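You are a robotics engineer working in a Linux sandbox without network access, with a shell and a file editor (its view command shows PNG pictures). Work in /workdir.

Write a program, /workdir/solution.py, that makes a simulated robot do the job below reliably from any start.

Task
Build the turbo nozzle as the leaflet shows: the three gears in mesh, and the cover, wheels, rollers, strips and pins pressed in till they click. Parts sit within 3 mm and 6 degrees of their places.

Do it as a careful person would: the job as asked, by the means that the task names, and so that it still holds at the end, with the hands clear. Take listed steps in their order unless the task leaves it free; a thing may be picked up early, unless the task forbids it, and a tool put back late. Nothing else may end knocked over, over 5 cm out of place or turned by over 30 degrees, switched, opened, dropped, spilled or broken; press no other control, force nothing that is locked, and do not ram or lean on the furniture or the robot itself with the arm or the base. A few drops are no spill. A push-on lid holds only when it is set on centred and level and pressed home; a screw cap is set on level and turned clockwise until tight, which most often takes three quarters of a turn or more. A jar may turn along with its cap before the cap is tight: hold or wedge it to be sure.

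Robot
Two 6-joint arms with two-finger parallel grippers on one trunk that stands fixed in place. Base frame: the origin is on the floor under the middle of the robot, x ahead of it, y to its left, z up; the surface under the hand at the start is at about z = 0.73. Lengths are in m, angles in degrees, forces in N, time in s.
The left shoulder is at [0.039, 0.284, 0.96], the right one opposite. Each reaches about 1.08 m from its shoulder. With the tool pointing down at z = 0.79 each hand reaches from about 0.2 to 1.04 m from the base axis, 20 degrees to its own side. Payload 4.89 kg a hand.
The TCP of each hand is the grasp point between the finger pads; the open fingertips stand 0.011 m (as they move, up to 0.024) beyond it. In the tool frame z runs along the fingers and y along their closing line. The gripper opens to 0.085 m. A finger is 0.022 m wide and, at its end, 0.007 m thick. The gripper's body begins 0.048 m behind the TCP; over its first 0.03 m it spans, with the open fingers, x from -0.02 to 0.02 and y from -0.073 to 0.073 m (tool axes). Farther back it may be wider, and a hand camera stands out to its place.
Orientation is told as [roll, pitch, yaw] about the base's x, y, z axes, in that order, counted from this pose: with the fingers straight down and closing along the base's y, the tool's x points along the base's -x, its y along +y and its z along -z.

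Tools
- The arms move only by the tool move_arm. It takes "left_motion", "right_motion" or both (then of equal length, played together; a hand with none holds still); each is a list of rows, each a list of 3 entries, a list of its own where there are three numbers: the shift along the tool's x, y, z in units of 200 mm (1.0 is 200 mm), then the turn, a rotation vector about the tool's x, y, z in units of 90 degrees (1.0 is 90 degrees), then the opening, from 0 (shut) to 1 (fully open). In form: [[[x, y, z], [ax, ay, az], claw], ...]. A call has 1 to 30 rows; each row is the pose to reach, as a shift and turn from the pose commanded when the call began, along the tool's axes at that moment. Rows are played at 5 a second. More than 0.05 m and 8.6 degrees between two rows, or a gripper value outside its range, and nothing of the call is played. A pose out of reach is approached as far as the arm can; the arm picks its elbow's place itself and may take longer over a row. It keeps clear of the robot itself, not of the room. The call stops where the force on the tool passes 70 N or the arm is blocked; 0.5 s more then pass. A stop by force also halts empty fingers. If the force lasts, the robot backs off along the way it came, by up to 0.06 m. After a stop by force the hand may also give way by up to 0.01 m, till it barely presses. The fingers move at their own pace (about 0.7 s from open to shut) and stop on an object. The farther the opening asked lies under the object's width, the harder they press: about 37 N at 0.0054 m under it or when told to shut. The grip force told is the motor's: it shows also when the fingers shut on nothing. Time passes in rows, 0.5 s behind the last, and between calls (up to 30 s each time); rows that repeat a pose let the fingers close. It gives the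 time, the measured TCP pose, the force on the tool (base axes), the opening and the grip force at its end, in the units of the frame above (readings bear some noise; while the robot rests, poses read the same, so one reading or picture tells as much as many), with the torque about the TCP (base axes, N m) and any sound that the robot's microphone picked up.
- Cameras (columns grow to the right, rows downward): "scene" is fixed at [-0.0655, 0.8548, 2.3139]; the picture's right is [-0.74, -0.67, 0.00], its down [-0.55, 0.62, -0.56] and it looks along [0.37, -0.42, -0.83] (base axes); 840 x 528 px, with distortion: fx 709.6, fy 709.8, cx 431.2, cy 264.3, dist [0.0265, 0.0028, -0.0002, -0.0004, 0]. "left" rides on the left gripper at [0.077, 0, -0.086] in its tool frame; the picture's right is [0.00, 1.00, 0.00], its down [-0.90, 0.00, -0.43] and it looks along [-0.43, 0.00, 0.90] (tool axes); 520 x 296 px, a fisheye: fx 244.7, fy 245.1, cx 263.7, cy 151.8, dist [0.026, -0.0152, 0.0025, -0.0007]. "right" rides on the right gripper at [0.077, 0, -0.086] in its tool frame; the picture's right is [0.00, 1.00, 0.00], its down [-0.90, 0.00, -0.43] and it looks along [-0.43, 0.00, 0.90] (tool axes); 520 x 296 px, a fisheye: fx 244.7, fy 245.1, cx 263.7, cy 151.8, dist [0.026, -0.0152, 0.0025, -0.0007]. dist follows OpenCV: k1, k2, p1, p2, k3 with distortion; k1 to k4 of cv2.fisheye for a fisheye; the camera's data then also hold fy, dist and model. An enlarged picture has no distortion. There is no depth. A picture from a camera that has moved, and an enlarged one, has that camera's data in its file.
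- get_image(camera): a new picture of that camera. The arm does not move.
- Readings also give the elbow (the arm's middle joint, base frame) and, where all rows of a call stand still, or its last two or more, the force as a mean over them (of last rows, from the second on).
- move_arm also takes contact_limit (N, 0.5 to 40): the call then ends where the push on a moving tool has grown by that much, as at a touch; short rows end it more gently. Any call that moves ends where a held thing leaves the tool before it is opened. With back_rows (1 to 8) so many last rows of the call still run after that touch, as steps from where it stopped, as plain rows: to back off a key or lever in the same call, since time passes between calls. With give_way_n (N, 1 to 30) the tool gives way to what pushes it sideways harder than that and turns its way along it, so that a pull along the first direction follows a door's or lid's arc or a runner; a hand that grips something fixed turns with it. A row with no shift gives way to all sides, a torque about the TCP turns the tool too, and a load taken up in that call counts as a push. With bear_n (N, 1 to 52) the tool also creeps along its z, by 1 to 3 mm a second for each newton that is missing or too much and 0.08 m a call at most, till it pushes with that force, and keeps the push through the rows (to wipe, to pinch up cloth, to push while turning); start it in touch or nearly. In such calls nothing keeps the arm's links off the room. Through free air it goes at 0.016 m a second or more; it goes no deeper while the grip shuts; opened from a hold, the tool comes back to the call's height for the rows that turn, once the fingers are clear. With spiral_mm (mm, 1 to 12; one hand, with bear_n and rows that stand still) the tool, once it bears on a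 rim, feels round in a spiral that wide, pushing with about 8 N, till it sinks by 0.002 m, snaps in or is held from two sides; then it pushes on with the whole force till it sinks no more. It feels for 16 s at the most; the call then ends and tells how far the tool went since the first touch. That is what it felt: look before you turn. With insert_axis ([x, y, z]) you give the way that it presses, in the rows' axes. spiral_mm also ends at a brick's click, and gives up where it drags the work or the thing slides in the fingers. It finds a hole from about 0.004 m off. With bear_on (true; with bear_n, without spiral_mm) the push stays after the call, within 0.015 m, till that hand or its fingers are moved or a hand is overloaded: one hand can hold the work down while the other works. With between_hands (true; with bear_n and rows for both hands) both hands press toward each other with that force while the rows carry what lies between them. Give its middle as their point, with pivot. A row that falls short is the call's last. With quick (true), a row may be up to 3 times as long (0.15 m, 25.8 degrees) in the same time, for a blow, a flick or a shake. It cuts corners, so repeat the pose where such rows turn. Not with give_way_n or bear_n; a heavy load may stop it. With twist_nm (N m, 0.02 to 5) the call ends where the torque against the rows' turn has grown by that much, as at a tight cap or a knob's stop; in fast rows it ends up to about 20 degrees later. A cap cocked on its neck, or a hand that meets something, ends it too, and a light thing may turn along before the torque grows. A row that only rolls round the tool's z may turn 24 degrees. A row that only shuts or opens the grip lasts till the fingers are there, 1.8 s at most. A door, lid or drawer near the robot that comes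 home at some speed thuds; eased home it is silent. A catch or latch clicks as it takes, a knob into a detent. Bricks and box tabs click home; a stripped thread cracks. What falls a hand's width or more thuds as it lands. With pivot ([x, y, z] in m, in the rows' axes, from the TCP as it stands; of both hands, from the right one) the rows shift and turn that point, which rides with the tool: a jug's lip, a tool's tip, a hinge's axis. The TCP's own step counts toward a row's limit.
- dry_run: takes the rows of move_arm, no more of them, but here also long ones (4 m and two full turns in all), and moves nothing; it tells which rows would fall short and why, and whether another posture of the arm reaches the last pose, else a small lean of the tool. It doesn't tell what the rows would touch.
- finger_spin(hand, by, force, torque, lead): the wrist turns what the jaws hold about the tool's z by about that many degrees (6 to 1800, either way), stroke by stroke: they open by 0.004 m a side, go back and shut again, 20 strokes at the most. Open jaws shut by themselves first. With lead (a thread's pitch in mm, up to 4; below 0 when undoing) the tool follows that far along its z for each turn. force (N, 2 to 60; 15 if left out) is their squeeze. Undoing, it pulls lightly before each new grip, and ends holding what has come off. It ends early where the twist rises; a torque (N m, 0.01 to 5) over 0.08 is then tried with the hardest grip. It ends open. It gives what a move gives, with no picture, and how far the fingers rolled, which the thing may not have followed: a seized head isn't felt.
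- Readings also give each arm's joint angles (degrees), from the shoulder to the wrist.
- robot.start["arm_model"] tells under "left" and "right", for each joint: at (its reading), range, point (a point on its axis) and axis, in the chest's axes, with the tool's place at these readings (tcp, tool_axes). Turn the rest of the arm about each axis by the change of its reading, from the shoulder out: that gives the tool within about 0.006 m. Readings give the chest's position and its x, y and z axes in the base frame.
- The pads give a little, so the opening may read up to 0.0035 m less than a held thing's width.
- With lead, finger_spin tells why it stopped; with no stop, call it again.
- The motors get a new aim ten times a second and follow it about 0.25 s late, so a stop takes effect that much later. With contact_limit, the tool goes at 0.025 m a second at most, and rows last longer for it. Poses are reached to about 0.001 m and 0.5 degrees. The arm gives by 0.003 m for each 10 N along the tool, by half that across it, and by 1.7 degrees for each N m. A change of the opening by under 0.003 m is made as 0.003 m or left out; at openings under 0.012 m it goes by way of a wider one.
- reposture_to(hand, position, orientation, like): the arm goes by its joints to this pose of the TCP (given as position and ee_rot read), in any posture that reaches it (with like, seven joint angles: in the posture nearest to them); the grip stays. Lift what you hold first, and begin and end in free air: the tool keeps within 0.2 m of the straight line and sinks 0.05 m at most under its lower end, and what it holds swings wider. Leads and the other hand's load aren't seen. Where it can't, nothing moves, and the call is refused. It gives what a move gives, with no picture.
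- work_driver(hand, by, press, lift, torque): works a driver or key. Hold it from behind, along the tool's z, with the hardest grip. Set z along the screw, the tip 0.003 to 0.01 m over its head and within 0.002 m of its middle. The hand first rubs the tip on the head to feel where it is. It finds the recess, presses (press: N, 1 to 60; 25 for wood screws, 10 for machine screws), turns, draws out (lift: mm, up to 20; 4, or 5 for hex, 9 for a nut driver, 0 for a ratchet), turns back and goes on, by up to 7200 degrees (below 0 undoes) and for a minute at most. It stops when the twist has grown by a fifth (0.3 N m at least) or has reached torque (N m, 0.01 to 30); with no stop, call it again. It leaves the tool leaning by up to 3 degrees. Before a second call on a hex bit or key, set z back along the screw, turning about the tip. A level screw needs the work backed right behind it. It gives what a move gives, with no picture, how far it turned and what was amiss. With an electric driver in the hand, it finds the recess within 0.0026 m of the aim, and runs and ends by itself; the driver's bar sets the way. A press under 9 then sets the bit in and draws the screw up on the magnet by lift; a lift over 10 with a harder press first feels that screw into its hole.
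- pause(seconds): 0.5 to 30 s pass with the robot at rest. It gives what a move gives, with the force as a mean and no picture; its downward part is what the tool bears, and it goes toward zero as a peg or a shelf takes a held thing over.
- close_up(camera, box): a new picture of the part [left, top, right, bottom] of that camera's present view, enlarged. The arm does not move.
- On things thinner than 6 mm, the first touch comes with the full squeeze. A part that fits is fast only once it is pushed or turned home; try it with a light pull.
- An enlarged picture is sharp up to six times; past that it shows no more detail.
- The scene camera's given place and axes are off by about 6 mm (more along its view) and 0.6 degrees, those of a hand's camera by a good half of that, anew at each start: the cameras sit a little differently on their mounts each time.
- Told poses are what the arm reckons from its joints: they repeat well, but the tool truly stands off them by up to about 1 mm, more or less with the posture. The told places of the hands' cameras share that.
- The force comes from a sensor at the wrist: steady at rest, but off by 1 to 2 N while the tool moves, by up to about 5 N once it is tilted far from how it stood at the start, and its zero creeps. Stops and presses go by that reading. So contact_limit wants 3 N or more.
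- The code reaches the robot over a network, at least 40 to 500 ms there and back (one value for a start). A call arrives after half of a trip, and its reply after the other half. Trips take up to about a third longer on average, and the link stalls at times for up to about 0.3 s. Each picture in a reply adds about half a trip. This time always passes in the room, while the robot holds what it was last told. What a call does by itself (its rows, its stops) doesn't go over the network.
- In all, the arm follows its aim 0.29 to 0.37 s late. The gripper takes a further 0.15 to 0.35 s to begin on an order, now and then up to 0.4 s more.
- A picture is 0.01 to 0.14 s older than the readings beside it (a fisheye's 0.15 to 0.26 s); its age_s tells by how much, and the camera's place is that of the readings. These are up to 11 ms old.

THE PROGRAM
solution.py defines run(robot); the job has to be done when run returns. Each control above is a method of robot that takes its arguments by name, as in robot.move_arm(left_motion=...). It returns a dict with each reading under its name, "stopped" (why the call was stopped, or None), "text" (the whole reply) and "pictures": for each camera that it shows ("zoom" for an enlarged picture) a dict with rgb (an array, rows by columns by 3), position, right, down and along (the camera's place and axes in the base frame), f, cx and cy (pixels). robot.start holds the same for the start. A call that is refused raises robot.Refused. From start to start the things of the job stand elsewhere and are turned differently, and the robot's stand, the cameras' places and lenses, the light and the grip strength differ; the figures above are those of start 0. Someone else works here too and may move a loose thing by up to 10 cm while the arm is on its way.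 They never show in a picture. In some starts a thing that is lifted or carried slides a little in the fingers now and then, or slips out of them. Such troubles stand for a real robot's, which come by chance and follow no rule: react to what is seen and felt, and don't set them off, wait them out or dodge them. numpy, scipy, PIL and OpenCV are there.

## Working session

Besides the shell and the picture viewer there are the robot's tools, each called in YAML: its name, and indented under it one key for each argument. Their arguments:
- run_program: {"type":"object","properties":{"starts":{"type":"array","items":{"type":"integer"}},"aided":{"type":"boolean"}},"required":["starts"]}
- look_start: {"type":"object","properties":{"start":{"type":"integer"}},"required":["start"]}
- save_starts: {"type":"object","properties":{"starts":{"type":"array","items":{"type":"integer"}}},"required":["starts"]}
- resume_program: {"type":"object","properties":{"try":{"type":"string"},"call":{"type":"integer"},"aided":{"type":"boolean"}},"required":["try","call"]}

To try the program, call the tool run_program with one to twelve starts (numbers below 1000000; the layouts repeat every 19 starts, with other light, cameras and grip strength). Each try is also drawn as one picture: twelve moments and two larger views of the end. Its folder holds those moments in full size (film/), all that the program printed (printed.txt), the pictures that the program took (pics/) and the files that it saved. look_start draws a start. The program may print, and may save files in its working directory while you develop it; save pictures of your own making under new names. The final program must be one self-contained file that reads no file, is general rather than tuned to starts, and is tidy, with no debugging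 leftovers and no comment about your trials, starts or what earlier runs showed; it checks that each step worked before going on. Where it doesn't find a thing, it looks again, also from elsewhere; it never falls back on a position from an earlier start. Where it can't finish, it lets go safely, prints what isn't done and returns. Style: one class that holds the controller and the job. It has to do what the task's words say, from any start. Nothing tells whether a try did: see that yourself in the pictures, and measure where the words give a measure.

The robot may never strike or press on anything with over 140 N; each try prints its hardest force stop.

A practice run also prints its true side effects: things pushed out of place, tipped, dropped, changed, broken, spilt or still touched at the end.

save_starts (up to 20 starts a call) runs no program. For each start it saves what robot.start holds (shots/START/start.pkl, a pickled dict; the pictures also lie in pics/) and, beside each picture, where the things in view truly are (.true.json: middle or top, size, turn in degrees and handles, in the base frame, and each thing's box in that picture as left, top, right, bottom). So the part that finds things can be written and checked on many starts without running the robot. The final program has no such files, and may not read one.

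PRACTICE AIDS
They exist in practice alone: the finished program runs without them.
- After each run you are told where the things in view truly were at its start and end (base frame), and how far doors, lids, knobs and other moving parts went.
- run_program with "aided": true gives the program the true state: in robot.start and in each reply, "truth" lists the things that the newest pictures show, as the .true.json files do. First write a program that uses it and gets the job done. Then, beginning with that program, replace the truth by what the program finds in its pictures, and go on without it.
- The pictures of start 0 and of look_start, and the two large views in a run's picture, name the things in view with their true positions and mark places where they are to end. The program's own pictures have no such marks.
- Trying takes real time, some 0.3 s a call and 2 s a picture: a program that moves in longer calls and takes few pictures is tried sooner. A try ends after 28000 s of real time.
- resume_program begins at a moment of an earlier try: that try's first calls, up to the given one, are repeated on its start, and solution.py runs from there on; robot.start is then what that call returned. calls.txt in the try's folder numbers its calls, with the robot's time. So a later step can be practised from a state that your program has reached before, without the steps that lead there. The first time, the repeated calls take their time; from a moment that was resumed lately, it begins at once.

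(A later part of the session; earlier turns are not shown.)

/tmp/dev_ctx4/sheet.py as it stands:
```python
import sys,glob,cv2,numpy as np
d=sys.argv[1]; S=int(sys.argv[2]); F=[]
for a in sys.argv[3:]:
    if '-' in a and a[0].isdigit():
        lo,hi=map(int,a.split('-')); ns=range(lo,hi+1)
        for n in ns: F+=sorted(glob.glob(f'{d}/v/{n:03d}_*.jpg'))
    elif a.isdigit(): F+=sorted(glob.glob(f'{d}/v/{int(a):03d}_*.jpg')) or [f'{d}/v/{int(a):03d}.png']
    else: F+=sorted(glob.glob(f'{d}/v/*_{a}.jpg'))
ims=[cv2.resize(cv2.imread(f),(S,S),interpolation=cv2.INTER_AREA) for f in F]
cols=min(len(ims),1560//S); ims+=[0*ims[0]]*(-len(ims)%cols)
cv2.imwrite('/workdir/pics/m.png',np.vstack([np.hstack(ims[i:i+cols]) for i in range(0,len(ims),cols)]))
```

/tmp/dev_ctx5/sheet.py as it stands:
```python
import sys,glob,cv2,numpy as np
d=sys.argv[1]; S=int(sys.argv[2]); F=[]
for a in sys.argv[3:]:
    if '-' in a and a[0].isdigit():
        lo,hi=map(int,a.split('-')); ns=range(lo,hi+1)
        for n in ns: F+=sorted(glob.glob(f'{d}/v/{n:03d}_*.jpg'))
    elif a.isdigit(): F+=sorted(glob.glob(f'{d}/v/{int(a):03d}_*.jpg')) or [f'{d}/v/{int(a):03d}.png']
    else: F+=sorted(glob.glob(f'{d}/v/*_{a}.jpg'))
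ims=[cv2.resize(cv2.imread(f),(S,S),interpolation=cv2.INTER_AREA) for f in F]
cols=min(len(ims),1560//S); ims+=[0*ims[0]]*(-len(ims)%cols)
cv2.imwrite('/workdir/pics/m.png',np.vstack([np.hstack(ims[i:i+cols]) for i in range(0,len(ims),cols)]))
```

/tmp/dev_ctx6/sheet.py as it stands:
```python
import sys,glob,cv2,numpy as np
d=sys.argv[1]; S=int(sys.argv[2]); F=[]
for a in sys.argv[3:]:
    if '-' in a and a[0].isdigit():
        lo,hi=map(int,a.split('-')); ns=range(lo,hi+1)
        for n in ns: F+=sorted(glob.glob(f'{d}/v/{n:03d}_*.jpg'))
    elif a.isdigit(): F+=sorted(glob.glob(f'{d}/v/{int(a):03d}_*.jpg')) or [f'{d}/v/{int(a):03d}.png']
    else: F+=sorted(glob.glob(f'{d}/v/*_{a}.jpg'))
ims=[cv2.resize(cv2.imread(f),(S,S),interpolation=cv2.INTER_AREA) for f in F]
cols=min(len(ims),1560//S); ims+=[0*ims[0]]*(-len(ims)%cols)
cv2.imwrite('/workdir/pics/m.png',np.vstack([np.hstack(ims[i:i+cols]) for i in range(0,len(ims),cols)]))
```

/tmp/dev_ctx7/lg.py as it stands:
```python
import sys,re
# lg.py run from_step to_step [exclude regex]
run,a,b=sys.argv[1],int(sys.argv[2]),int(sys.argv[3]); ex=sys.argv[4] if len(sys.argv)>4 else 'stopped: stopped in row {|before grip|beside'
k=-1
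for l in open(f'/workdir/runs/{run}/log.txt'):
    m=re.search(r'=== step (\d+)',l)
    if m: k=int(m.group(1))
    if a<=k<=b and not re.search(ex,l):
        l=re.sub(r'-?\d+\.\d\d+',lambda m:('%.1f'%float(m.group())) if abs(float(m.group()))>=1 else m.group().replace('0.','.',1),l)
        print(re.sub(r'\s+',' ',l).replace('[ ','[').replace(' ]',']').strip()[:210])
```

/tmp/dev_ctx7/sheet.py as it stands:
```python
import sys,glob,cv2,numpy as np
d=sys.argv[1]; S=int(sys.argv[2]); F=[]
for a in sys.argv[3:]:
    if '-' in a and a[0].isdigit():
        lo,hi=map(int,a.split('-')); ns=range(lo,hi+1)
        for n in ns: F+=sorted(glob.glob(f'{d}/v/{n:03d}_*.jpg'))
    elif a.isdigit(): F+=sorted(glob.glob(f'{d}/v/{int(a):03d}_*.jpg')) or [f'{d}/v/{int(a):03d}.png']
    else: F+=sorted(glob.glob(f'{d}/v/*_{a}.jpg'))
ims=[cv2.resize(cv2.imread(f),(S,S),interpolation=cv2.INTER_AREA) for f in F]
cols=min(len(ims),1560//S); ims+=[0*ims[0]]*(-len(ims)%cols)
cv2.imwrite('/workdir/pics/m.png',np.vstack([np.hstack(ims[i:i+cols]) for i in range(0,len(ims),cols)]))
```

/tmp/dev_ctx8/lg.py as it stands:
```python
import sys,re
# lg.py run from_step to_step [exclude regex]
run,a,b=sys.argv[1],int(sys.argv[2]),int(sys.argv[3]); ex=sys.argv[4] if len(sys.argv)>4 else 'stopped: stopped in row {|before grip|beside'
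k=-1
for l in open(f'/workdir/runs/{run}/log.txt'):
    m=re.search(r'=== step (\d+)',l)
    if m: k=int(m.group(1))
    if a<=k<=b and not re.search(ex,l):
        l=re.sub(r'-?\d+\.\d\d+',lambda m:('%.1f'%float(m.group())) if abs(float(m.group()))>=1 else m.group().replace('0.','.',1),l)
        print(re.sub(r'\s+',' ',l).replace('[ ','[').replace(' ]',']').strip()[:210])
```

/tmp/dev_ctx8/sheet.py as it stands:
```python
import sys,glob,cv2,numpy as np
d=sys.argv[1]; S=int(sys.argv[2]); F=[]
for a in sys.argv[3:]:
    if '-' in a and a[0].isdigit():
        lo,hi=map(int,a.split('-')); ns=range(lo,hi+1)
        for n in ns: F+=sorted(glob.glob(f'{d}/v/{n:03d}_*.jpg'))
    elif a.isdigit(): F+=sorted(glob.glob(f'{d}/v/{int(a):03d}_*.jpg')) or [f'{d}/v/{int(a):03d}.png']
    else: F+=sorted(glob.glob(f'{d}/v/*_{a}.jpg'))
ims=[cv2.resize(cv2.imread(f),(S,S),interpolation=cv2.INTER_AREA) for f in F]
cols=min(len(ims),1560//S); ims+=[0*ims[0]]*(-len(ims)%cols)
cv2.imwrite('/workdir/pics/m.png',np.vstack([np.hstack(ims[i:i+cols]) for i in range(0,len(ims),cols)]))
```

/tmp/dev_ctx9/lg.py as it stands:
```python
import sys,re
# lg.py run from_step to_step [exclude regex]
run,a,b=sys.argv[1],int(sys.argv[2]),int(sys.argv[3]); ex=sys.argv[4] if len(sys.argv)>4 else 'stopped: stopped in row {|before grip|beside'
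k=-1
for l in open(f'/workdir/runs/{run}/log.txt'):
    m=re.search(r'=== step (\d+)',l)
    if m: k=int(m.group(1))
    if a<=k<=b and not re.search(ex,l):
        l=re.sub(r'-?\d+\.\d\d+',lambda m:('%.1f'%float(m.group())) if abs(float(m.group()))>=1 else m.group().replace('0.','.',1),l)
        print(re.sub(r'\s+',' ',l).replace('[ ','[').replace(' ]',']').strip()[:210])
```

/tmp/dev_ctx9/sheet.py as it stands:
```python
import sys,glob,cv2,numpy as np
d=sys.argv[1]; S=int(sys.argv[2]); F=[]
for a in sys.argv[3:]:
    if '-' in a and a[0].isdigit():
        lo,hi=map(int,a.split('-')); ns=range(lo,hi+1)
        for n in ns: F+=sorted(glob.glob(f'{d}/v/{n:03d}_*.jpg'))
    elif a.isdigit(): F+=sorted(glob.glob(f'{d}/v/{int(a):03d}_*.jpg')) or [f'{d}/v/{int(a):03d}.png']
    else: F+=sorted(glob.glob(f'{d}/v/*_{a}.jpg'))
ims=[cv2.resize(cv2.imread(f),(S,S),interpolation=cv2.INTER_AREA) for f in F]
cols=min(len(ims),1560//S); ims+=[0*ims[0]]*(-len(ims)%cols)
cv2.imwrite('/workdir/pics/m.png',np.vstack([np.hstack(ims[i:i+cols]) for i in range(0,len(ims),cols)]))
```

```bash
cd /workdir; cat dev/c_vis.py; cat dev/t49.py; cat dev/x5.py; cat dev/lib2.py; cat dev/h_dbg.py
```

```text
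# ---------------------------------------------------------------- matching shapes to pictures

def project(view, points):
    q = (points - view.camera[:3, 3]) @ view.camera[:3, :3]
    return view.f * q[..., :2] / np.maximum(q[..., 2:], 1.0) + view.centre


def sight_lines(view, pixels):
    pixels = np.asarray(pixels, float)
    q = np.concatenate([(pixels - view.centre) / view.f, np.ones(pixels.shape[:-1] + (1,))], -1)
    return q @ view.camera[:3, :3].T


def on_level(view, pixels, height):
    rays = sight_lines(view, pixels)
    return view.camera[:3, 3] + rays * (height - view.camera[2, 3]) / np.minimum(rays[..., 2:], -1e-3)


def in_picture(view, pixels, border=4):
    return np.all((pixels > border) & (pixels < np.array(view.rgb.shape[1::-1]) - 1 - border), -1)


def visible_lines(model, T, view):
    """The contour points of a placed shape that the view can see, in the shape's frame."""
    eye = carry(inverse(T), view.camera[:3, 3])
    points, tangents = contours(model, eye)
    keep = in_picture(view, project(view, carry(T, points)))
    keep &= np.abs(np.sum(tangents * unit(points - eye), 1)) < 0.95
    points, tangents = points[keep], tangents[keep]
    keep = ~hidden(model, points, eye)
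    points, tangents = points[keep], tangents[keep]
    for other, place, margin in view.screens:
        if other is not model:
            back = inverse(place)
            keep = ~hidden(other, carry(back @ T, points), carry(back, view.camera[:3, 3]), margin)
            points, tangents = points[keep], tangents[keep]
    return points, tangents


def drawn_lines(view, T, points, tangents):
    """Where contour points fall in the picture, and the picture's normals of their lines."""
    pixels = project(view, carry(T, points))
    ahead = unit(project(view, carry(T, points + 0.2 * tangents)) - pixels)
    return pixels, np.c_[-ahead[:, 1], ahead[:, 0]]


def edge_offsets(view, pixels, normals, reach):
    """For each point the offset along its normal to the likeliest edge, and how clear that edge is."""
    steps = np.arange(-int(reach) - 3, int(reach) + 4)
    sideways = np.c_[normals[:, 1], -normals[:, 0]]
    line = pixels[:, None] + steps[:, None] * normals[:, None]
    samples = sum(cv2.remap(view.smooth, (line + k * sideways[:, None]).astype(np.float32), None,
                            cv2.INTER_LINEAR, borderMode=cv2.BORDER_REPLICATE) for k in (-3, -1, 1, 3)) / 4
    slope = np.linalg.norm(samples[:, 2:] - samples[:, :-2], axis=-1) / 2
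    left, middle, right = slope[:, :-2], slope[:, 1:-1], slope[:, 2:]
    clear = np.clip(middle / view.grain - 1, 0, None) * (middle >= left) * (middle >= right)
    clear = clear / (clear + 2)
    best = np.argmax(clear * np.exp(-0.7 * (steps[2:-2] / reach) ** 2), 1)
    left, middle, right, clear = (a[np.arange(len(best)), best] for a in (left, middle, right, clear))
    return steps[2:-2][best] + np.clip(0.5 * (right - left) / (2 * middle - left - right + 1e-6), -0.5, 0.5), clear


def pixel_motion(view, T, points, normals):
    """How far each contour point moves along its normal for a step of the pose, in pixels."""
    world = carry(T, points)
    q = (world - view.camera[:3, 3]) @ view.camera[:3, :3]
    gain = view.f / q[:, 2:] * np.c_[normals, -np.sum(normals * q[:, :2], 1) / q[:, 2]] @ view.camera[:3, :3].T
    return np.c_[gain, np.radians(np.cross(world - T[:3, 3], gain))]


def refine(model, T, views, reaches, slack=(10, 10, 10, 20, 20, 20), anchor=None):
    """Pull a placed shape onto the edges in the views. Reaches are search widths in mm, coarse to fine;
    slack tells how far (mm, degrees) the pose is likely to lie from the anchor. The share tells how much of the
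    outline has met an edge; in the even share, lines of each direction count alike, however short they are."""
    anchor = T if anchor is None else anchor
    prior = belief(slack) if np.ndim(slack) == 1 else slack
    weight, hits = prior, []
    for reach in reaches:
        seen = [(view, *visible_lines(model, T, view)) for view in views]
        seen = [item for item in seen if len(item[1]) > 3]
        for _ in range(2):
            rows, hits = [], []
            for view, points, tangents in seen:
                scale = view.f / np.linalg.norm(carry(T, points.mean(0)) - view.camera[:3, 3])
                width = max(reach * scale, 2.0)
                pixels, normals = drawn_lines(view, T, points, tangents)
                offsets, clear = edge_offsets(view, pixels, normals, width)
                rows.append(np.c_[pixel_motion(view, T, points, normals) / width, offsets / width,
                                  clear * min(width, 4.0) ** 2 / 2])
                hits.append(np.c_[clear * np.exp(-0.5 * (offsets / max(0.3 * scale, 1.2)) ** 2), normals])
            if not rows:
                break
            rows = np.vstack(rows)
            motion, offsets, clear = rows[:, :6], rows[:, 6], rows[:, 7]
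            step = np.zeros(6)
            for spread in (0.7, 0.4, 0.3):
                trust = clear / (1 + ((offsets - motion @ step) / spread) ** 2) ** 2
                weight = (motion.T * trust) @ motion + prior
                step = np.linalg.solve(weight, (motion.T * trust) @ offsets + prior @ difference(T, anchor))
            T = nudged(T, step)
    hits, normals = np.hsplit(np.vstack(hits or [np.array([0.0, 1, 0])]), [1])
    rarity = np.sum(normals @ np.linalg.inv(normals.T @ normals + 3 * np.eye(2)) * normals, 1)
    return Record(T=T, weight=weight - prior, total=len(hits), share=hits.mean(), even_share=rarity @ hits[:, 0] / rarity.sum())


def edge_maps(view, blur):
    """How clearly an edge of each of eight directions passes near each pixel."""
    blur = round(blur * 2) / 2
    if blur not in view.maps:
        dx, dy = (cv2.Sobel(view.smooth, cv2.CV_32F, *d, scale=0.125) for d in ((1, 0), (0, 1)))
        xx, yy, xy = (np.einsum('ijk,ijk->ij', a, b) for a, b in ((dx, dx), (dy, dy), (dx, dy)))
        xx, yy, xy = (cv2.GaussianBlur(a, (0, 0), 1.0) for a in (xx, yy, xy))
        strength = np.sqrt(np.hypot(xx - yy, 2 * xy))
        clear = np.clip(strength / view.grain - 1, 0, None)
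        clear = clear / (clear + 2) * (strength > 0.8 * cv2.dilate(strength, np.ones((3, 3))))
        heading = np.arctan2(2 * xy, xx - yy)
        size = 2 * int(blur / 2) + 1
        maps = [cv2.dilate(clear * np.maximum(np.cos(heading - k * np.pi / 4), 0) ** 3, np.ones((size, size)))
                for k in range(8)]
        view.maps[blur] = np.stack([cv2.GaussianBlur(m.astype(np.float32), (0, 0), blur / 2) for m in maps])
    return view.maps[blur]


def slide_scores(view, pixels, normals, shifts, blur):
    """The edge support of drawn lines for each of some shifts in the picture."""
    maps = edge_maps(view, blur)
    bins = np.rint(np.arctan2(normals[:, 1], normals[:, 0]) * 8 / np.pi).astype(int) % 8
    height, width = maps.shape[1:]
    columns = np.clip(np.rint(pixels[:, 0]).astype(int) + shifts[:, :1], 0, width - 1)
    rows = np.clip(np.rint(pixels[:, 1]).astype(int) + shifts[:, 1:], 0, height - 1)
    return maps.ravel()[(bins * height + rows) * width + columns].sum(1)


def square_of_shifts(reach, step):
    ticks = np.rint(np.arange(-np.ceil(reach / step), np.ceil(reach / step) + 1) * step).astype(int)
    return np.stack(np.meshgrid(ticks, ticks), -1).reshape(-1, 2)


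def slide(model, T, view, reach):
    """The placed shape, moved across the view by up to reach mm to where it meets the most edges."""
    points, tangents = visible_lines(model, T, view)
    if len(points) < 4:
        return T
    every = 1 + len(points) // 700
    depth = (carry(T, points.mean(0)) - view.camera[:3, 3]) @ view.camera[:3, 2]
    step = max(1.0, reach * view.f / depth / 14)
    shifts = square_of_shifts(reach * view.f / depth, step)
    scores = slide_scores(view, *drawn_lines(view, T, points[::every], tangents[::every]), shifts, max(2.0, step))
    return shift(view.camera[:3, :2] @ shifts[np.argmax(scores)] * depth / view.f) @ T


def relocate(model, T, views, prior, reaches, turns=()):
    """Match a shape that should be at a pose but may have shifted by up to the longest of some reaches, or turned."""
    view, tried, fits = views[-1], [], []

    def attempt(starts):
        for start in starts:
            if all(np.abs(difference(start, other)).max() > 0.7 for other in tried):
                fit = refine(model, start, views, (1.3, 0.8, 0.5, 0.4), prior, T)
                step = difference(T, fit.T)
                fit.merit = fit.even_share - 0.02 * np.log1p(step @ prior @ step)
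                tried.extend([start, fit.T])
                fits.append(fit)
        return max(fits, key=lambda fit: fit.merit)

    attempt([T] + [slide(model, T, view, reach) for reach in reaches])
    best = attempt([slide(model, nudged(T, np.r_[0, 0, 0, angles]), view, reaches[-1]) for angles in turns])
    return attempt([shift(offset * axis) @ best.T for axis in view.camera[:3, :2].T for offset in (-1.6, 1.6, -3.2, 3.2)])


def belief(slack, axes=np.eye(3)):
    """A prior for a pose that is likely off by so many mm along, and degrees about, some axes."""
    axes = np.kron(np.eye(2), axes)
    return axes @ np.diag(1 / np.square(slack)) @ axes.T


def make_view(rgb, f, centre, camera, screens=()):
    smooth = cv2.GaussianBlur(np.sqrt(rgb.astype(np.float32) + 4) * 24, (0, 0), 0.9)
    grain = np.percentile(np.linalg.norm(smooth[::3, 2::3][:, :150] - smooth[::3, 0::3][:, :150], axis=-1), 30)
    return Record(rgb=rgb, smooth=smooth, grain=max(0.7, 0.9 * grain), f=f, centre=np.array(centre, float),
                  camera=camera, screens=list(screens), maps={}, sought=None)


def camera_offset(views):
    """From pictures of the fingertips, in the tool's frame: the pose in which the pads appear, and how well they fit."""
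    ticks = np.arange(-11, 11.1, 0.6, dtype=np.float32)
    offsets = np.stack(np.meshgrid(ticks, ticks, ticks), -1).reshape(-1, 3)
    pads = [shape(pad_solids(view.opening), 1.0) for view in views]
    view = views[len(views) // 2]
    points, tangents = (a[::4] for a in visible_lines(pads[len(views) // 2], np.eye(4), view))
    normals = drawn_lines(view, np.eye(4), points, tangents)[1]
    bins = np.rint(np.arctan2(normals[:, 1], normals[:, 0]) * 8 / np.pi).astype(int) % 8
    scores = 0
    for point, direction in zip(points, bins):
        pixels = np.clip(np.rint(project(view, point + offsets)).astype(int), 0, np.array(view.rgb.shape[1::-1]) - 1)
        scores = scores + edge_maps(view, 2.5)[direction, pixels[:, 1], pixels[:, 0]]
    T = shift(offsets[np.argmax(scores)])
    fits = [refine(pad, T, [view], (0.6, 0.4, 0.3, 0.3), (5, 5, 5, 0.4, 0.4, 0.4)) for pad, view in zip(pads, views)]
    weight = np.diag([0, 0, 0, 1, 1, 1]) / 0.3 ** 2 + sum(fit.weight for fit in fits)
    pull = sum(fit.weight @ difference(T, fit.T) for fit in fits)
    return nudged(T, np.linalg.solve(weight + 1e-6 * np.eye(6), pull)), min(fit.share for fit in fits)
import sys; sys.argv=['x','[]']
exec(open('/workdir/dev/syn.py').read())
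kind=KINDS['cover']; g=grips_for('cover'); print(len(g.poses), sorted(set(np.degrees(np.arctan2(g.poses[g.widths<5,0,2],g.poses[g.widths<5,2,2])).round())))
class S2(Sim):
    def transfer(self,thing,plan):
        lean=lambda T: angle_between(T[:3,2],-Z)
        self.ev+=' [%s c%.0f w%.0f %.0f>%.0f tip%s to%s up%s]'%('F' if plan.final else 'v',plan.cost,plan.width,lean(plan.take.tool),lean(plan.put.tool),carry(plan.grip,Z*fingertip(plan.width)).round(),plan.put.part[:2,3].round(),plan.put.part[2,:3].round())
        if plan.final: self.forget(thing)
        else: thing.T=plan.put.part
        return plan.final
rng=np.random.default_rng(0)
for ang in (90,180,-90):
  for i in range(3):
    b0=state('030_start1003',5); b=S2.__new__(S2); b.__dict__.update({k:v for k,v in b0.__dict__.items() if k not in('log','log_fit')})
    t=b.wanted(kind)[0]; yaw=rng.uniform(0,360); t.T=resting_pose(kind,spin(Z,yaw)@spin(Y,ang),np.array([(-144,275,0),(0,250,0),(-30,330,0)][i],float)); b.ev=''
    t0=time.time(); print(ang,'%.0f'%yaw,b.build_in(kind,kind.places[0]),b.ev,'%.0fs'%(time.time()-t0),flush=True)


class Tester(Debug):
    """Practice only: pushes parts or lets them fall over the housing."""
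    def mode(self):
        if not hasattr(self, 'what'):
            lp = self.robot.start['left_position']
            seed = int(1e4 * lp[0] + 7e4 * self.robot.start['right_position'][1]) % 100000
            self.rng, self.dropped, self.what = np.random.default_rng(seed), set(), ('none', ())
            if not any(abs(lp[0] - a) + abs(lp[1] - b) < 0.0005 for a, b in PLAIN):
                for i, what in enumerate(MODES):
                    try: os.mkdir('/workdir/dev/claim/%d' % i); self.what = what; break
                    except OSError: pass
            self.log('MODE', self.what)
        return self.what

    def build_in(self, kind, place):
        what, steps = self.mode()
        if what == 'push' and len(self.built) in steps:
            thing = self.find(kind)
            if thing: self.push_free(thing)
        return super().build_in(kind, place)

    def insert(self, arm, plan):
        what, steps = self.mode()
        k = len(self.built)
        if what != 'drop' or k not in steps or k in self.dropped:
            return super().insert(arm, plan)
        self.dropped.add(k)
        back = unit(np.r_[arm.held.taken[:2, 3] - plan.put.tool[:2, 3], 0])
        goal = self.raised(arm, shift(back * self.rng.uniform(0, 45)) @ plan.put.tool)
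        held = arm.held
        self.travel(arm, goal)
        self.set_jaws(arm, min(held.width + 25, 85)); self.play(arm, [arm.ordered] * 5)
        self.log('DROPPED', held.kind.name, carry(self.tool(arm) @ inverse(held.grip), held.kind.middle))
        return False


PLAIN = [(0.5389, 0.1544), (0.5397, 0.1503)]
MODES = [('push', (0, 1, 2, 6, 7, 8, 9, 10, 11, 13, 14))] * 3 + [('drop', (8, 9))] * 3 + [('drop', (6, 7, 13)), ('drop', (0, 1, 2)), ('drop', (10, 11)), ('drop', (6, 7, 14))]


def run(robot):
    cv2.setNumThreads(1)
    Tester(robot).run()
import pickle, sys, time, json, glob, os
for f in ('a_geo','b_models','b_parts','c_vis','d_kin','e_find','f_plan','g_ctl','devtools'): exec(compile(open(f'/workdir/dev/{f}.py').read(),f,'exec'))
np.set_printoptions(linewidth=200,suppress=True,precision=2); cv2.setNumThreads(1)
def state(run,k):
    b=NozzleBuilder.__new__(NozzleBuilder); b.__dict__.update(pickle.load(open(f'/workdir/runs/{run}/state{k:02d}.pkl','rb')))
    for t in b.loose+b.built: t.kind=KINDS[t.kind.name]
    b.log=lambda *a: print(*a); b.log_fit=lambda *a: None
    return b
def view(run,n):
    d=pickle.load(open(f'/workdir/runs/{run}/v/{n:03d}.pkl','rb')); rgb=cv2.imread(f'/workdir/runs/{run}/v/{n:03d}.png')[:,:,::-1].copy()
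    o=round(d['held'][2] if d['held'] else d['opening'])
    v=make_view(rgb,d['f'],d['centre'],d['camera'],[(screen(pad_solids(o)+linkage_solids(o)[:4]),d['tool'],0.5)])
    v.tool,v.opening,v.d,v.name=d['tool'],d['opening'],d,str(n); return v
def grid(ims,cols):
    ims=list(ims)+[0*ims[0]]*(-len(ims)%cols); return np.vstack([np.hstack(ims[i:i+cols]) for i in range(0,len(ims),cols)])


import os, pickle, json, time
np.set_printoptions(linewidth=200, suppress=True, precision=2)


class Counting:
    def __init__(self, robot):
        self._robot, self.calls, self.start, self.Refused = robot, 0, robot.start, robot.Refused
    def __getattr__(self, name):
        f = getattr(self._robot, name)
        def call(**kw):
            self.calls += 1
            return f(**kw)
        return call


class Debug(NozzleBuilder):
    def __init__(self, robot):
        robot = Counting(robot); self.t0 = time.time(); self.n = 0; self.was = False
        self.out = open('log.txt', 'w', buffering=1); os.makedirs('v', exist_ok=True)
        if RESUME:
            self.robot, self.state = robot, robot.start
            d = pickle.load(open(RESUME, 'rb')); robot.calls = d.pop('calls'); self.state = {**d.pop('state'), **robot.start}
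            self.__dict__.update(d); self.was = True
            for t in self.loose + self.built: t.kind = KINDS[t.kind.name]
        else:
            super().__init__(robot)
    def prepare(self): return self.was or super().prepare()
    def pick_steps(self, steps): return steps
    def checkpoint(self, kind):
        d = {k: v for k, v in self.__dict__.items() if k not in ('robot', 'out', 't0', 'n', 'was', 'goal', 'idle')}; d['calls'] = self.robot.calls
        pickle.dump(d, open('state%02d.pkl' % len(self.built), 'wb'))
        self.log('=== step', len(self.built), kind and kind.name, 'call', self.robot.calls, 'real %.0f cpu %.0f' % (time.time() - self.t0, time.process_time()))
    def log(self, *a):
        print('%5.0f' % self.state['time'], *['%.2f' % v if isinstance(v, (float, np.floating)) else v for v in a], file=self.out)
    def log_move(self, arm, goal, options):
        if self.state['stopped']: self.log('      stopped:', self.state['stopped'][:14 if 'contact_limit' in options else 150], options, difference(goal, self.tool(arm)))
        elif np.abs(difference(goal, self.tool(arm))).max() > 4 and abs(self.force(arm)[2]) < 6: self.log('      short', difference(goal, self.tool(arm)))
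        for l in self.state['text'].split('\n'):
            if 'sound' in l.lower() or 'heard' in l.lower(): self.log('      ', l[:120])
    def log_touch(self, arm, name, goal=None):
        tq = np.array(self.state[arm.name + '_wrist_torque']); f = self.force(arm)
        if goal is not None: self.goal = goal
        if name is None: self.idle = (f, tq); return
        f, tq = f - self.idle[0], tq - self.idle[1]; R = arm.frame[:3, :3].T; f, tq = R @ f, R @ tq
        part = self.tool(arm) @ inverse(arm.held.grip); tq = tq + np.cross((self.tool(arm)[:3, 3] - part[:3, 3]) / 1000, f)
        self.log(name, difference(self.goal, self.tool(arm)), 'F', f.round(1), 'at', (1000 * np.array([-tq[1], tq[0]]) / f[2]).round() if f[2] > 1.5 else '', 'w %.1f' % self.width(arm))
    def log_view(self, arm, view):
        self.n += 1; view.n = self.n
        cv2.imwrite('v/%03d.png' % self.n, view.rgb[:, :, ::-1])
        pickle.dump(dict(f=view.f, centre=view.centre, camera=view.camera, tool=view.tool, opening=view.opening, grey=arm.grey, held=arm.held and (arm.held.kind.name, arm.held.grip, arm.held.width),
                         built=[(t.kind.name, t.T) for t in self.built], leaflet=self.leaflet), open('v/%03d.pkl' % self.n, 'wb'))
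    def log_fit(self, view, items, name):
        im = (255 * (view.rgb[:, :, ::-1] / 255.0) ** 0.65).astype(np.uint8).copy()
        for i, (m, T) in enumerate(items):
            p, t = visible_lines(m, T, view)
            if not len(p): continue
            for a, b in zip(*drawn_lines(view, T, p, t)):
                d = np.array([b[1], -b[0]]) * 1.2
                cv2.line(im, tuple(np.rint((a - d) * 16).astype(int)), tuple(np.rint((a + d) * 16).astype(int)), [(0, 255, 0), (255, 0, 255), (0, 0, 255)][i % 3], 1, cv2.LINE_AA, 4)
        cv2.putText(im, '%d %s' % (view.n, name), (3, 20), 0, 0.7, (0, 255, 255), 2)
        cv2.imwrite('v/%03d_%s.jpg' % (view.n, name), im); self.log('      picture', view.n, name) if False else None
    def log_plan(self, p):
        lean = lambda T: '%3.0f/%2.0f' % (np.degrees(np.arccos(min(1, -T[2, 2]))) * (1 if T[2, 0] >= -1e-3 else -1), np.degrees(np.arcsin(abs(T[2, 1]))))
        self.log('plan', 'NONE' if p is None else '%s %s c%.1f w%.0f %s>%s open %.0f %.0f to %s tip %s' % (p.arm.name, 'final' if p.final else 'VIA', p.cost, p.width, lean(p.take.tool), lean(p.put.tool), p.take.opening, p.put.opening, p.put.part[:3, 3], carry(p.grip, Z * fingertip(p.width))), 'pic', self.n)
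```

```bash
cd /workdir; cat dev/syn.py; python3 dev/lg.py 030_start1003 5 6 | head -120
```

```text
exec(open('/workdir/dev/lib2.py').read())
from scipy.optimize import minimize
import collections
NAMES={'block':'bearing block','roll':'brush roll','gear':'idler gear','turbine':'turbine','sole':'sole','wheel':'wheel','roller':'roller','strip':'bristle strip','pin':'lock pin','cover':'cover'}
SPOTS=collections.defaultdict(list)
for s in range(100,119):
    L=json.load(open(glob.glob(f'/workdir/shots/{s}/pics/*scene*.true.json')[0])); L=L if isinstance(L,list) else L['things']
    h=[t for t in L if 'housing' in t['name']][0]; o=1000*np.array(h['centre'])-(48,0,0)
    for t in L:
        if t['name'].split()[-1] in NAMES: SPOTS[NAMES[t['name'].split()[-1]]].append(1000*np.array(t['centre'])[:2]-o[:2])
SKIN={k:skin(v.model.solids,2.5) for k,v in KINDS.items()}
def vol(k):
    g=np.random.default_rng(0).uniform(k.model.corners.min(0),k.model.corners.max(0),(20000,3))
    return g[np.min([depth_outside(s,g) for s in k.model.solids],0)<0].mean(0)
COM={k:vol(v) for k,v in KINDS.items()}
RESTS={'bearing block':[np.eye(3)]*5+[spin(X,90),spin(Y,90),spin(X,90)],'idler gear':[np.eye(3),np.eye(3),spin(X,60)],'turbine':[np.eye(3),spin(X,20)],'brush roll':[np.eye(3)],
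 'cover':[np.eye(3)],'roller':[np.eye(3)]*5+[spin(X,55)],'bristle strip':[spin(Y,90)]*9+[np.eye(3)],'wheel':[np.eye(3)]*3+[spin(X,70)],'sole':[np.eye(3)],'lock pin':[np.eye(3)]*8+[spin(X,22),spin(X,-90)]}
def heightmap(placed,middle):
    global MARGINS
    old=MARGINS; MARGINS=(0.0,)
    try: return relief(placed,middle)
    finally: MARGINS=old
def settle(kind,R,xy,g):
    P=SKIN[kind.name]-COM[kind.name]
    def h(a):
        W=P@(spin(np.r_[a,0],1)@R).T; c=np.clip(((W[:,:2]+xy-g.corner)/CELL).astype(int),0,g.size-1)
        return (g.maps[0][c[:,0]*g.size+c[:,1]]-W[:,2]).max()
    r=minimize(h,[0,0],method='Nelder-Mead',options=dict(initial_simplex=[[0,0],[4,0],[0,4]],maxfev=120))
    R=spin(np.r_[r.x,0],1)@R
    return pose(R,np.r_[xy,r.fun]-R@COM[kind.name]),np.hypot(*r.x)
def layout(rng,leaflet):
    things=[]; static=[(HOUSING.solids,np.eye(4),0.0),(HOLDERS.solids,np.eye(4),0.0)]
    for kind in sorted(KINDS.values(),key=lambda k:-k.radius):
        for _ in kind.places:
            for tries in range(200):
                xy=SPOTS[kind.name][rng.integers(len(SPOTS[kind.name]))]+rng.normal(0,25 if kind.name!='sole' else 6,2)
                yaw=rng.uniform(0,360) if kind.name!='sole' else rng.normal(0,4)
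                R=spin(Z,yaw)@RESTS[kind.name][rng.integers(len(RESTS[kind.name]))]
                T=resting_pose(kind,R,np.r_[xy,0]); W=carry(T,SKIN[kind.name][::2])
                others=static+[(t.kind.model.solids,t.T,0) for t in things]+[([leaflet],np.eye(4),0)]
                def free(W):
                    for solids,U,_ in others:
                        V=carry(inverse(U),W); lo,hi=V.min(0),V.max(0)
                        for s in solids:
                            if np.all(s.corners.min(0)<hi) and np.all(s.corners.max(0)>lo) and depth_outside(s,V).min()<0: return False
                    return True
                if in_housing(xy,5) or not free(W): continue
                T,ang=settle(kind,R,xy,heightmap([],np.r_[xy,0]))
                if ang<35 and free(carry(T,SKIN[kind.name][::2])): break
            things.append(Record(kind=kind,T=T,score=1.2,close=False))
    return things
class Sim(NozzleBuilder):
    def log(self,*a): pass
    def find(self,kind):
        for t in self.wanted(kind):
            if self.misses(t) and t.score<1: continue
            if self.inspect(self.arm_for(t.T[:3,3]),t): return t
        self.ev+='?'
    def inspect(self,arm,thing,slants=None):
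        kind=thing.kind; d=200+1.2*max(0,kind.radius-30)
        if not any(self.viewpoints(arm,carry(thing.T,kind.middle),d,s,offsets=(-.27*d,.27*d)) for s in (STEEP,ASLANT)): return None
        thing.close,thing.score=True,1.2
        for o in self.loose:
            if gap_between(o,thing)<30: o.close=True
        return thing
    def make_room(self,thing):
        r=super().make_room(thing); self.ev+='R' if r else 'r'; return r
    def push_free(self,thing):
        t0=time.time(); st=plan_push(self.arm_for(thing.T[:3,3]),thing,self.scene(thing),self.leaflet,self.failed)
        if st is None: self.ev+='p'; return False
        d=unit(st[1][:3,3]-st[0][:3,3]); self.ev+='P(%s z%.0f lean%.0f %.0fs)'%(d[:2].round(1),carry(st[0],Z*fingertip(0))[2],angle_between(st[0][:3,2],-Z),time.time()-t0)
        xy=carry(thing.T,COM[thing.kind.name])[:2]+33*d[:2]; self.forget(thing)
        self.loose.append(Record(kind=thing.kind,T=settle(thing.kind,thing.T[:3,:3],xy,heightmap([],np.r_[xy,0]))[0],score=1.2,close=False)); self.failed.append(st[0]); return True
    def transfer(self,thing,plan):
        self.ev+=('F' if plan.final else 'v')+('%.0f'%plan.cost if plan.cost>14 else '')
        if plan.final: self.forget(thing)
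        else: thing.T=plan.put.part
        return plan.final
def make(seed):
    rng=np.random.default_rng(seed); b0=state('028_start112',0); b=Sim.__new__(Sim); b.__dict__.update({k:v for k,v in b0.__dict__.items() if k not in('log','log_fit')})
    o=(rng.choice([541,591,641,691]),rng.choice([-60,-10,40,90]),743)
    for a in b.arms: a.frame=shift(o); a.opening=40
    b.loose=layout(rng,b.leaflet); b.missed=[]; b.origin=o; return b
def play(b,upto=99):
    out=[]
    for k,(kind,place) in enumerate([(kind,p) for kind in KINDS.values() for p in kind.places]):
        if k>=upto: break
        b.ev=''; ok=b.build_in(kind,place)
        if b.ev not in('F','vF'): out.append('%d:%s'%(k,b.ev))
        if not ok:
            t=b.wanted(kind)[0]; out.append('**FAIL %s %s up %s**'%(kind.name,t.T[:3,3].round(),t.T[2,:3].round(2))); b.forget(t)
        b.built.append(Record(kind=kind,T=place)); b.failed,b.missed=[],[]
    return out
if __name__=='__main__':
    for seed in eval(sys.argv[1]):
        t0=time.time(); b=make(seed); print(seed,b.origin[:2].__repr__().replace('np.int64',''),*play(b),'%.0fs'%(time.time()-t0),flush=True)
389 === step 5 cover call 191 real 759 cpu 73
397 inspect cover -> cover [-55.5 295.1 15.6] [-0. .01 1.] 1.1 .70 .87 -.42 pic 73
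405 way round [.71 .31]
405 plan left final c0.4 w52 1/ 0> 0/ 0 open 64 59 to [55. 0. 32.9] tip [0. 0. 10.9] pic 75
414 gripped 52 51.9 34.8 [-.25 -.04 0.9] [-.19 -.04 .62 0.1 .06 .32]
416 in hand [.19 -.02 0.1 .16 -.02 -0.3] .76 144 pic 77
418 stopped: stopped in row 7 (left hand): the held thing left the tool; the commanded pose is now the measured one {} [-88.0 233.2 -0.3 .19 .11 6.4]
419 LOST cover [-33.0 233.1 114.6] .00
426 scan [-33.0 233.1] [('cover', [-144.0, 275.0, 2.0], 1.0)] pic 78
432 inspect cover -> cover [-144.1 275.0 3.1] [0. -.01 -1.] 1.1 .68 .76 -.71 pic 80
432 plan NONE
432 PUSH [-104.0 205.5 -8.7] [-26. 45.0 0. 0. 0. 0.]
453 scan [-130.0 250.5] [('cover', [-166.0, 307.0, 3.0], .92)] pic 81
461 inspect cover -> cover [-165.9 307.4 2.6] [.01 .01 1.] 1.0 .68 .73 -1.5 pic 83
469 way round [.79 .81]
469 plan left final c1.1 w52 14/ 0> 15/ 0 open 64 59 to [55. 0. 32.9] tip [0. .64 12.6] pic 85
484 gripped 52 2.8 29.9 [-0.2 .29 .54] [0.3 .21 -.04 .17 -.27 -.05]
494 inspect cover -> cover [-141.5 310.6 3.0] [-0. 0. -1.] 1.0 .67 .70 -.63 pic 88
494 plan NONE
494 PUSH [-102.1 242.3 -8.6] [-26. 45.0 0. 0. 0. 0.]
514 scan [-128.1 287.3] [('cover', [-161.0, 341.0, 3.0], 1.2)] pic 89
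520 inspect cover -> cover [-160.8 341.7 4.2] [-0. -.01 -1.] 1.0 .63 .77 .48 pic 91
520 plan NONE
520 PUSH [-104. 285.0 -7.5] [-36.8 36.8 0. 0. 0. 0.]
541 scan [-140.8 321.8] [('cover', [-190.0, 367.0, 4.0], 1.2)] pic 92
547 inspect cover -> cover [-189.8 367.2 2.7] [-.01 -.02 -1.] 1.0 .61 .80 -1.9 pic 94
547 plan NONE
547 PUSH [-121.4 327.7 -9.9] [-45.0 26. 0. 0. 0. 0.]
567 scan [-166.5 353.7] [('cover', [-222.0, 384.0, 3.0], 1.1)] pic 95
575 inspect cover -> cover [-221.1 383.6 2.7] [0. .01 1.] 1.1 .66 .76 -1.4 pic 97
583 way round [.82 .78]
583 plan left final c0.9 w52 16/ 0> 15/ 0 open 64 59 to [55. 0. 32.9] tip [0. .64 12.6] pic 99
592 gripped 52 2.8 29.7 [-.37 -.28 .55] [.01 -.08 -.08 .22 -.01 -.02]
601 inspect cover -> cover [-198.4 393.3 2.5] [-0. -.01 -1.] 1.0 .68 .69 -1.7 pic 102
601 plan NONE
601 PUSH [-141.8 336.6 -9.7] [-36.8 36.8 0. 0. 0. 0.]
621 scan [-178.5 373.4] [('cover', [-228.0, 416.0, 3.0], 1.2)] pic 103
630 inspect cover -> cover [-226.7 416.9 2.6] [-0. .01 -1.] 1.0 .66 .75 -1.2 pic 105
630 plan NONE
630 PUSH [-157.0 376.6 -9.2] [-45.0 26. 0. 0. 0. 0.]
650 scan [-202.0 402.6] [('cover', [-261.0, 435.0, 4.0], 1.2)] pic 106
660 inspect cover -> cover [-261.2 435. 2.6] [0. -.01 -1.] 1.1 .67 .78 -1.5 pic 108
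660 plan NONE
660 PUSH [-240.7 358.5 -.78] [-13.5 50.2 0. 0. 0. 0.]
679 scan [-246.2 410.9] [('cover', [-276.0, 468.0, 4.0], 1.1)] pic 109
691 inspect cover -> cover [-275.9 469.0 3.1] [0. -.01 -1.] 1.1 .70 .80 -.84 pic 111
691 plan NONE
691 PUSH [-255.6 393.5 -0.2] [-13.5 50.2 0. 0. 0. 0.]
711 scan [-261.1 445.9] [('cover', [-291.0, 503.0, 4.0], 1.1)] pic 112
724 inspect cover -> cover [-291.0 503.9 3.8] [0. -.01 -1.] 1.1 .71 .77 -.06 pic 114
724 plan NONE
724 PUSH [-221.4 463.7 0.5] [-45.0 26. 0. 0. 0. 0.]
744 scan [-259.3 485.6] [('cover', [-324.0, 519.0, 4.0], 1.2)] pic 115
755 scan [200 130] [] pic 116
764 scan [200 -130] [] pic 117
777 scan [200 400] [] pic 118
783 scan [200 -400] [] pic 119
794 scan [-70 400] [] pic 120
799 scan [-70 -400] [] pic 121
809 scan [-70 130] [] pic 122
820 scan [-70 -130] [] pic 123
827 scan [20 0] [] pic 124
842 scan [190 265] [] pic 125
849 scan [190 -265] [] pic 126
865 scan [20 265] [] pic 127
871 scan [20 -265] [] pic 128
886 scan [300 380] [] pic 129
893 scan [300 -380] [] pic 130
902 scan [-200 110] [] pic 131
913 scan [-200 -110] [] pic 132
923 scan [-200 380] [('cover', [-325.0, 520.0, 3.0], 1.1)] pic 133
931 scan [-200 -380] [] pic 134
939 scan [60 520] [] pic 135
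948 scan [60 -520] [] pic 136
964 scan [200 130] [] pic 137
974 scan [200 -130] [] pic 138
986 scan [200 400] [] pic 139
992 scan [200 -400] [] pic 140
1003 scan [-70 400] [] pic 141
1008 scan [-70 -400] [] pic 142
1018 scan [-70 130] [] pic 143
1030 scan [-70 -130] [] pic 144
1037 scan [20 0] [] pic 145
1051 scan [190 265] [] pic 146
1058 scan [190 -265] [] pic 147
1071 scan [20 265] [] pic 148
1077 scan [20 -265] [] pic 149
1092 scan [300 380] [] pic 150
1100 scan [300 -380] [] pic 151
1112 scan [-200 110] [] pic 152
1122 scan [-200 -110] [] pic 153
1132 scan [-200 380] [('cover', [-325.0, 520.0, 3.0], 1.1)] pic 154
1142 inspect cover -> cover [-324.4 520.1 3.2] [0. .01 -1.] 1.1 .64 .82 -.95 pic 156
1142 plan NONE
1142 PUSH [-303.9 443.5 -.15] [-13.5 50.2 0. 0. 0. 0.]
1158 heard: thud, thud, thud
1162 scan [-302.3 497.7] [] pic 157
1173 scan [200 130] [] pic 158
1182 scan [200 -130] [] pic 159
1195 scan [200 400] [] pic 160
1201 scan [200 -400] [] pic 161
1212 scan [-70 400] [] pic 162
1217 scan [-70 -400] [] pic 163
1228 scan [-70 130] [] pic 164
1238 scan [-70 -130] [] pic 165
1247 scan [20 0] [] pic 166
1261 scan [190 265] [] pic 167
1268 scan [190 -265] [] pic 168
1283 scan [20 265] [] pic 169
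1289 scan [20 -265] [] pic 170
1305 scan [300 380] [] pic 171
1312 scan [300 -380] [] pic 172
1324 scan [-200 110] [] pic 173
1335 scan [-200 -110] [] pic 174
1345 scan [-200 380] [] pic 175
1351 scan [-200 -380] [] pic 176
1360 scan [60 520] [] pic 177
1368 scan [60 -520] [] pic 178
1383 scan [200 130] [] pic 179
1392 scan [200 -130] [] pic 180
```

```bash
cd /workdir; python3 dev/sheet.py runs/030_start1003 440 79 80 84 85 98 99
```

```text
(no output)
```

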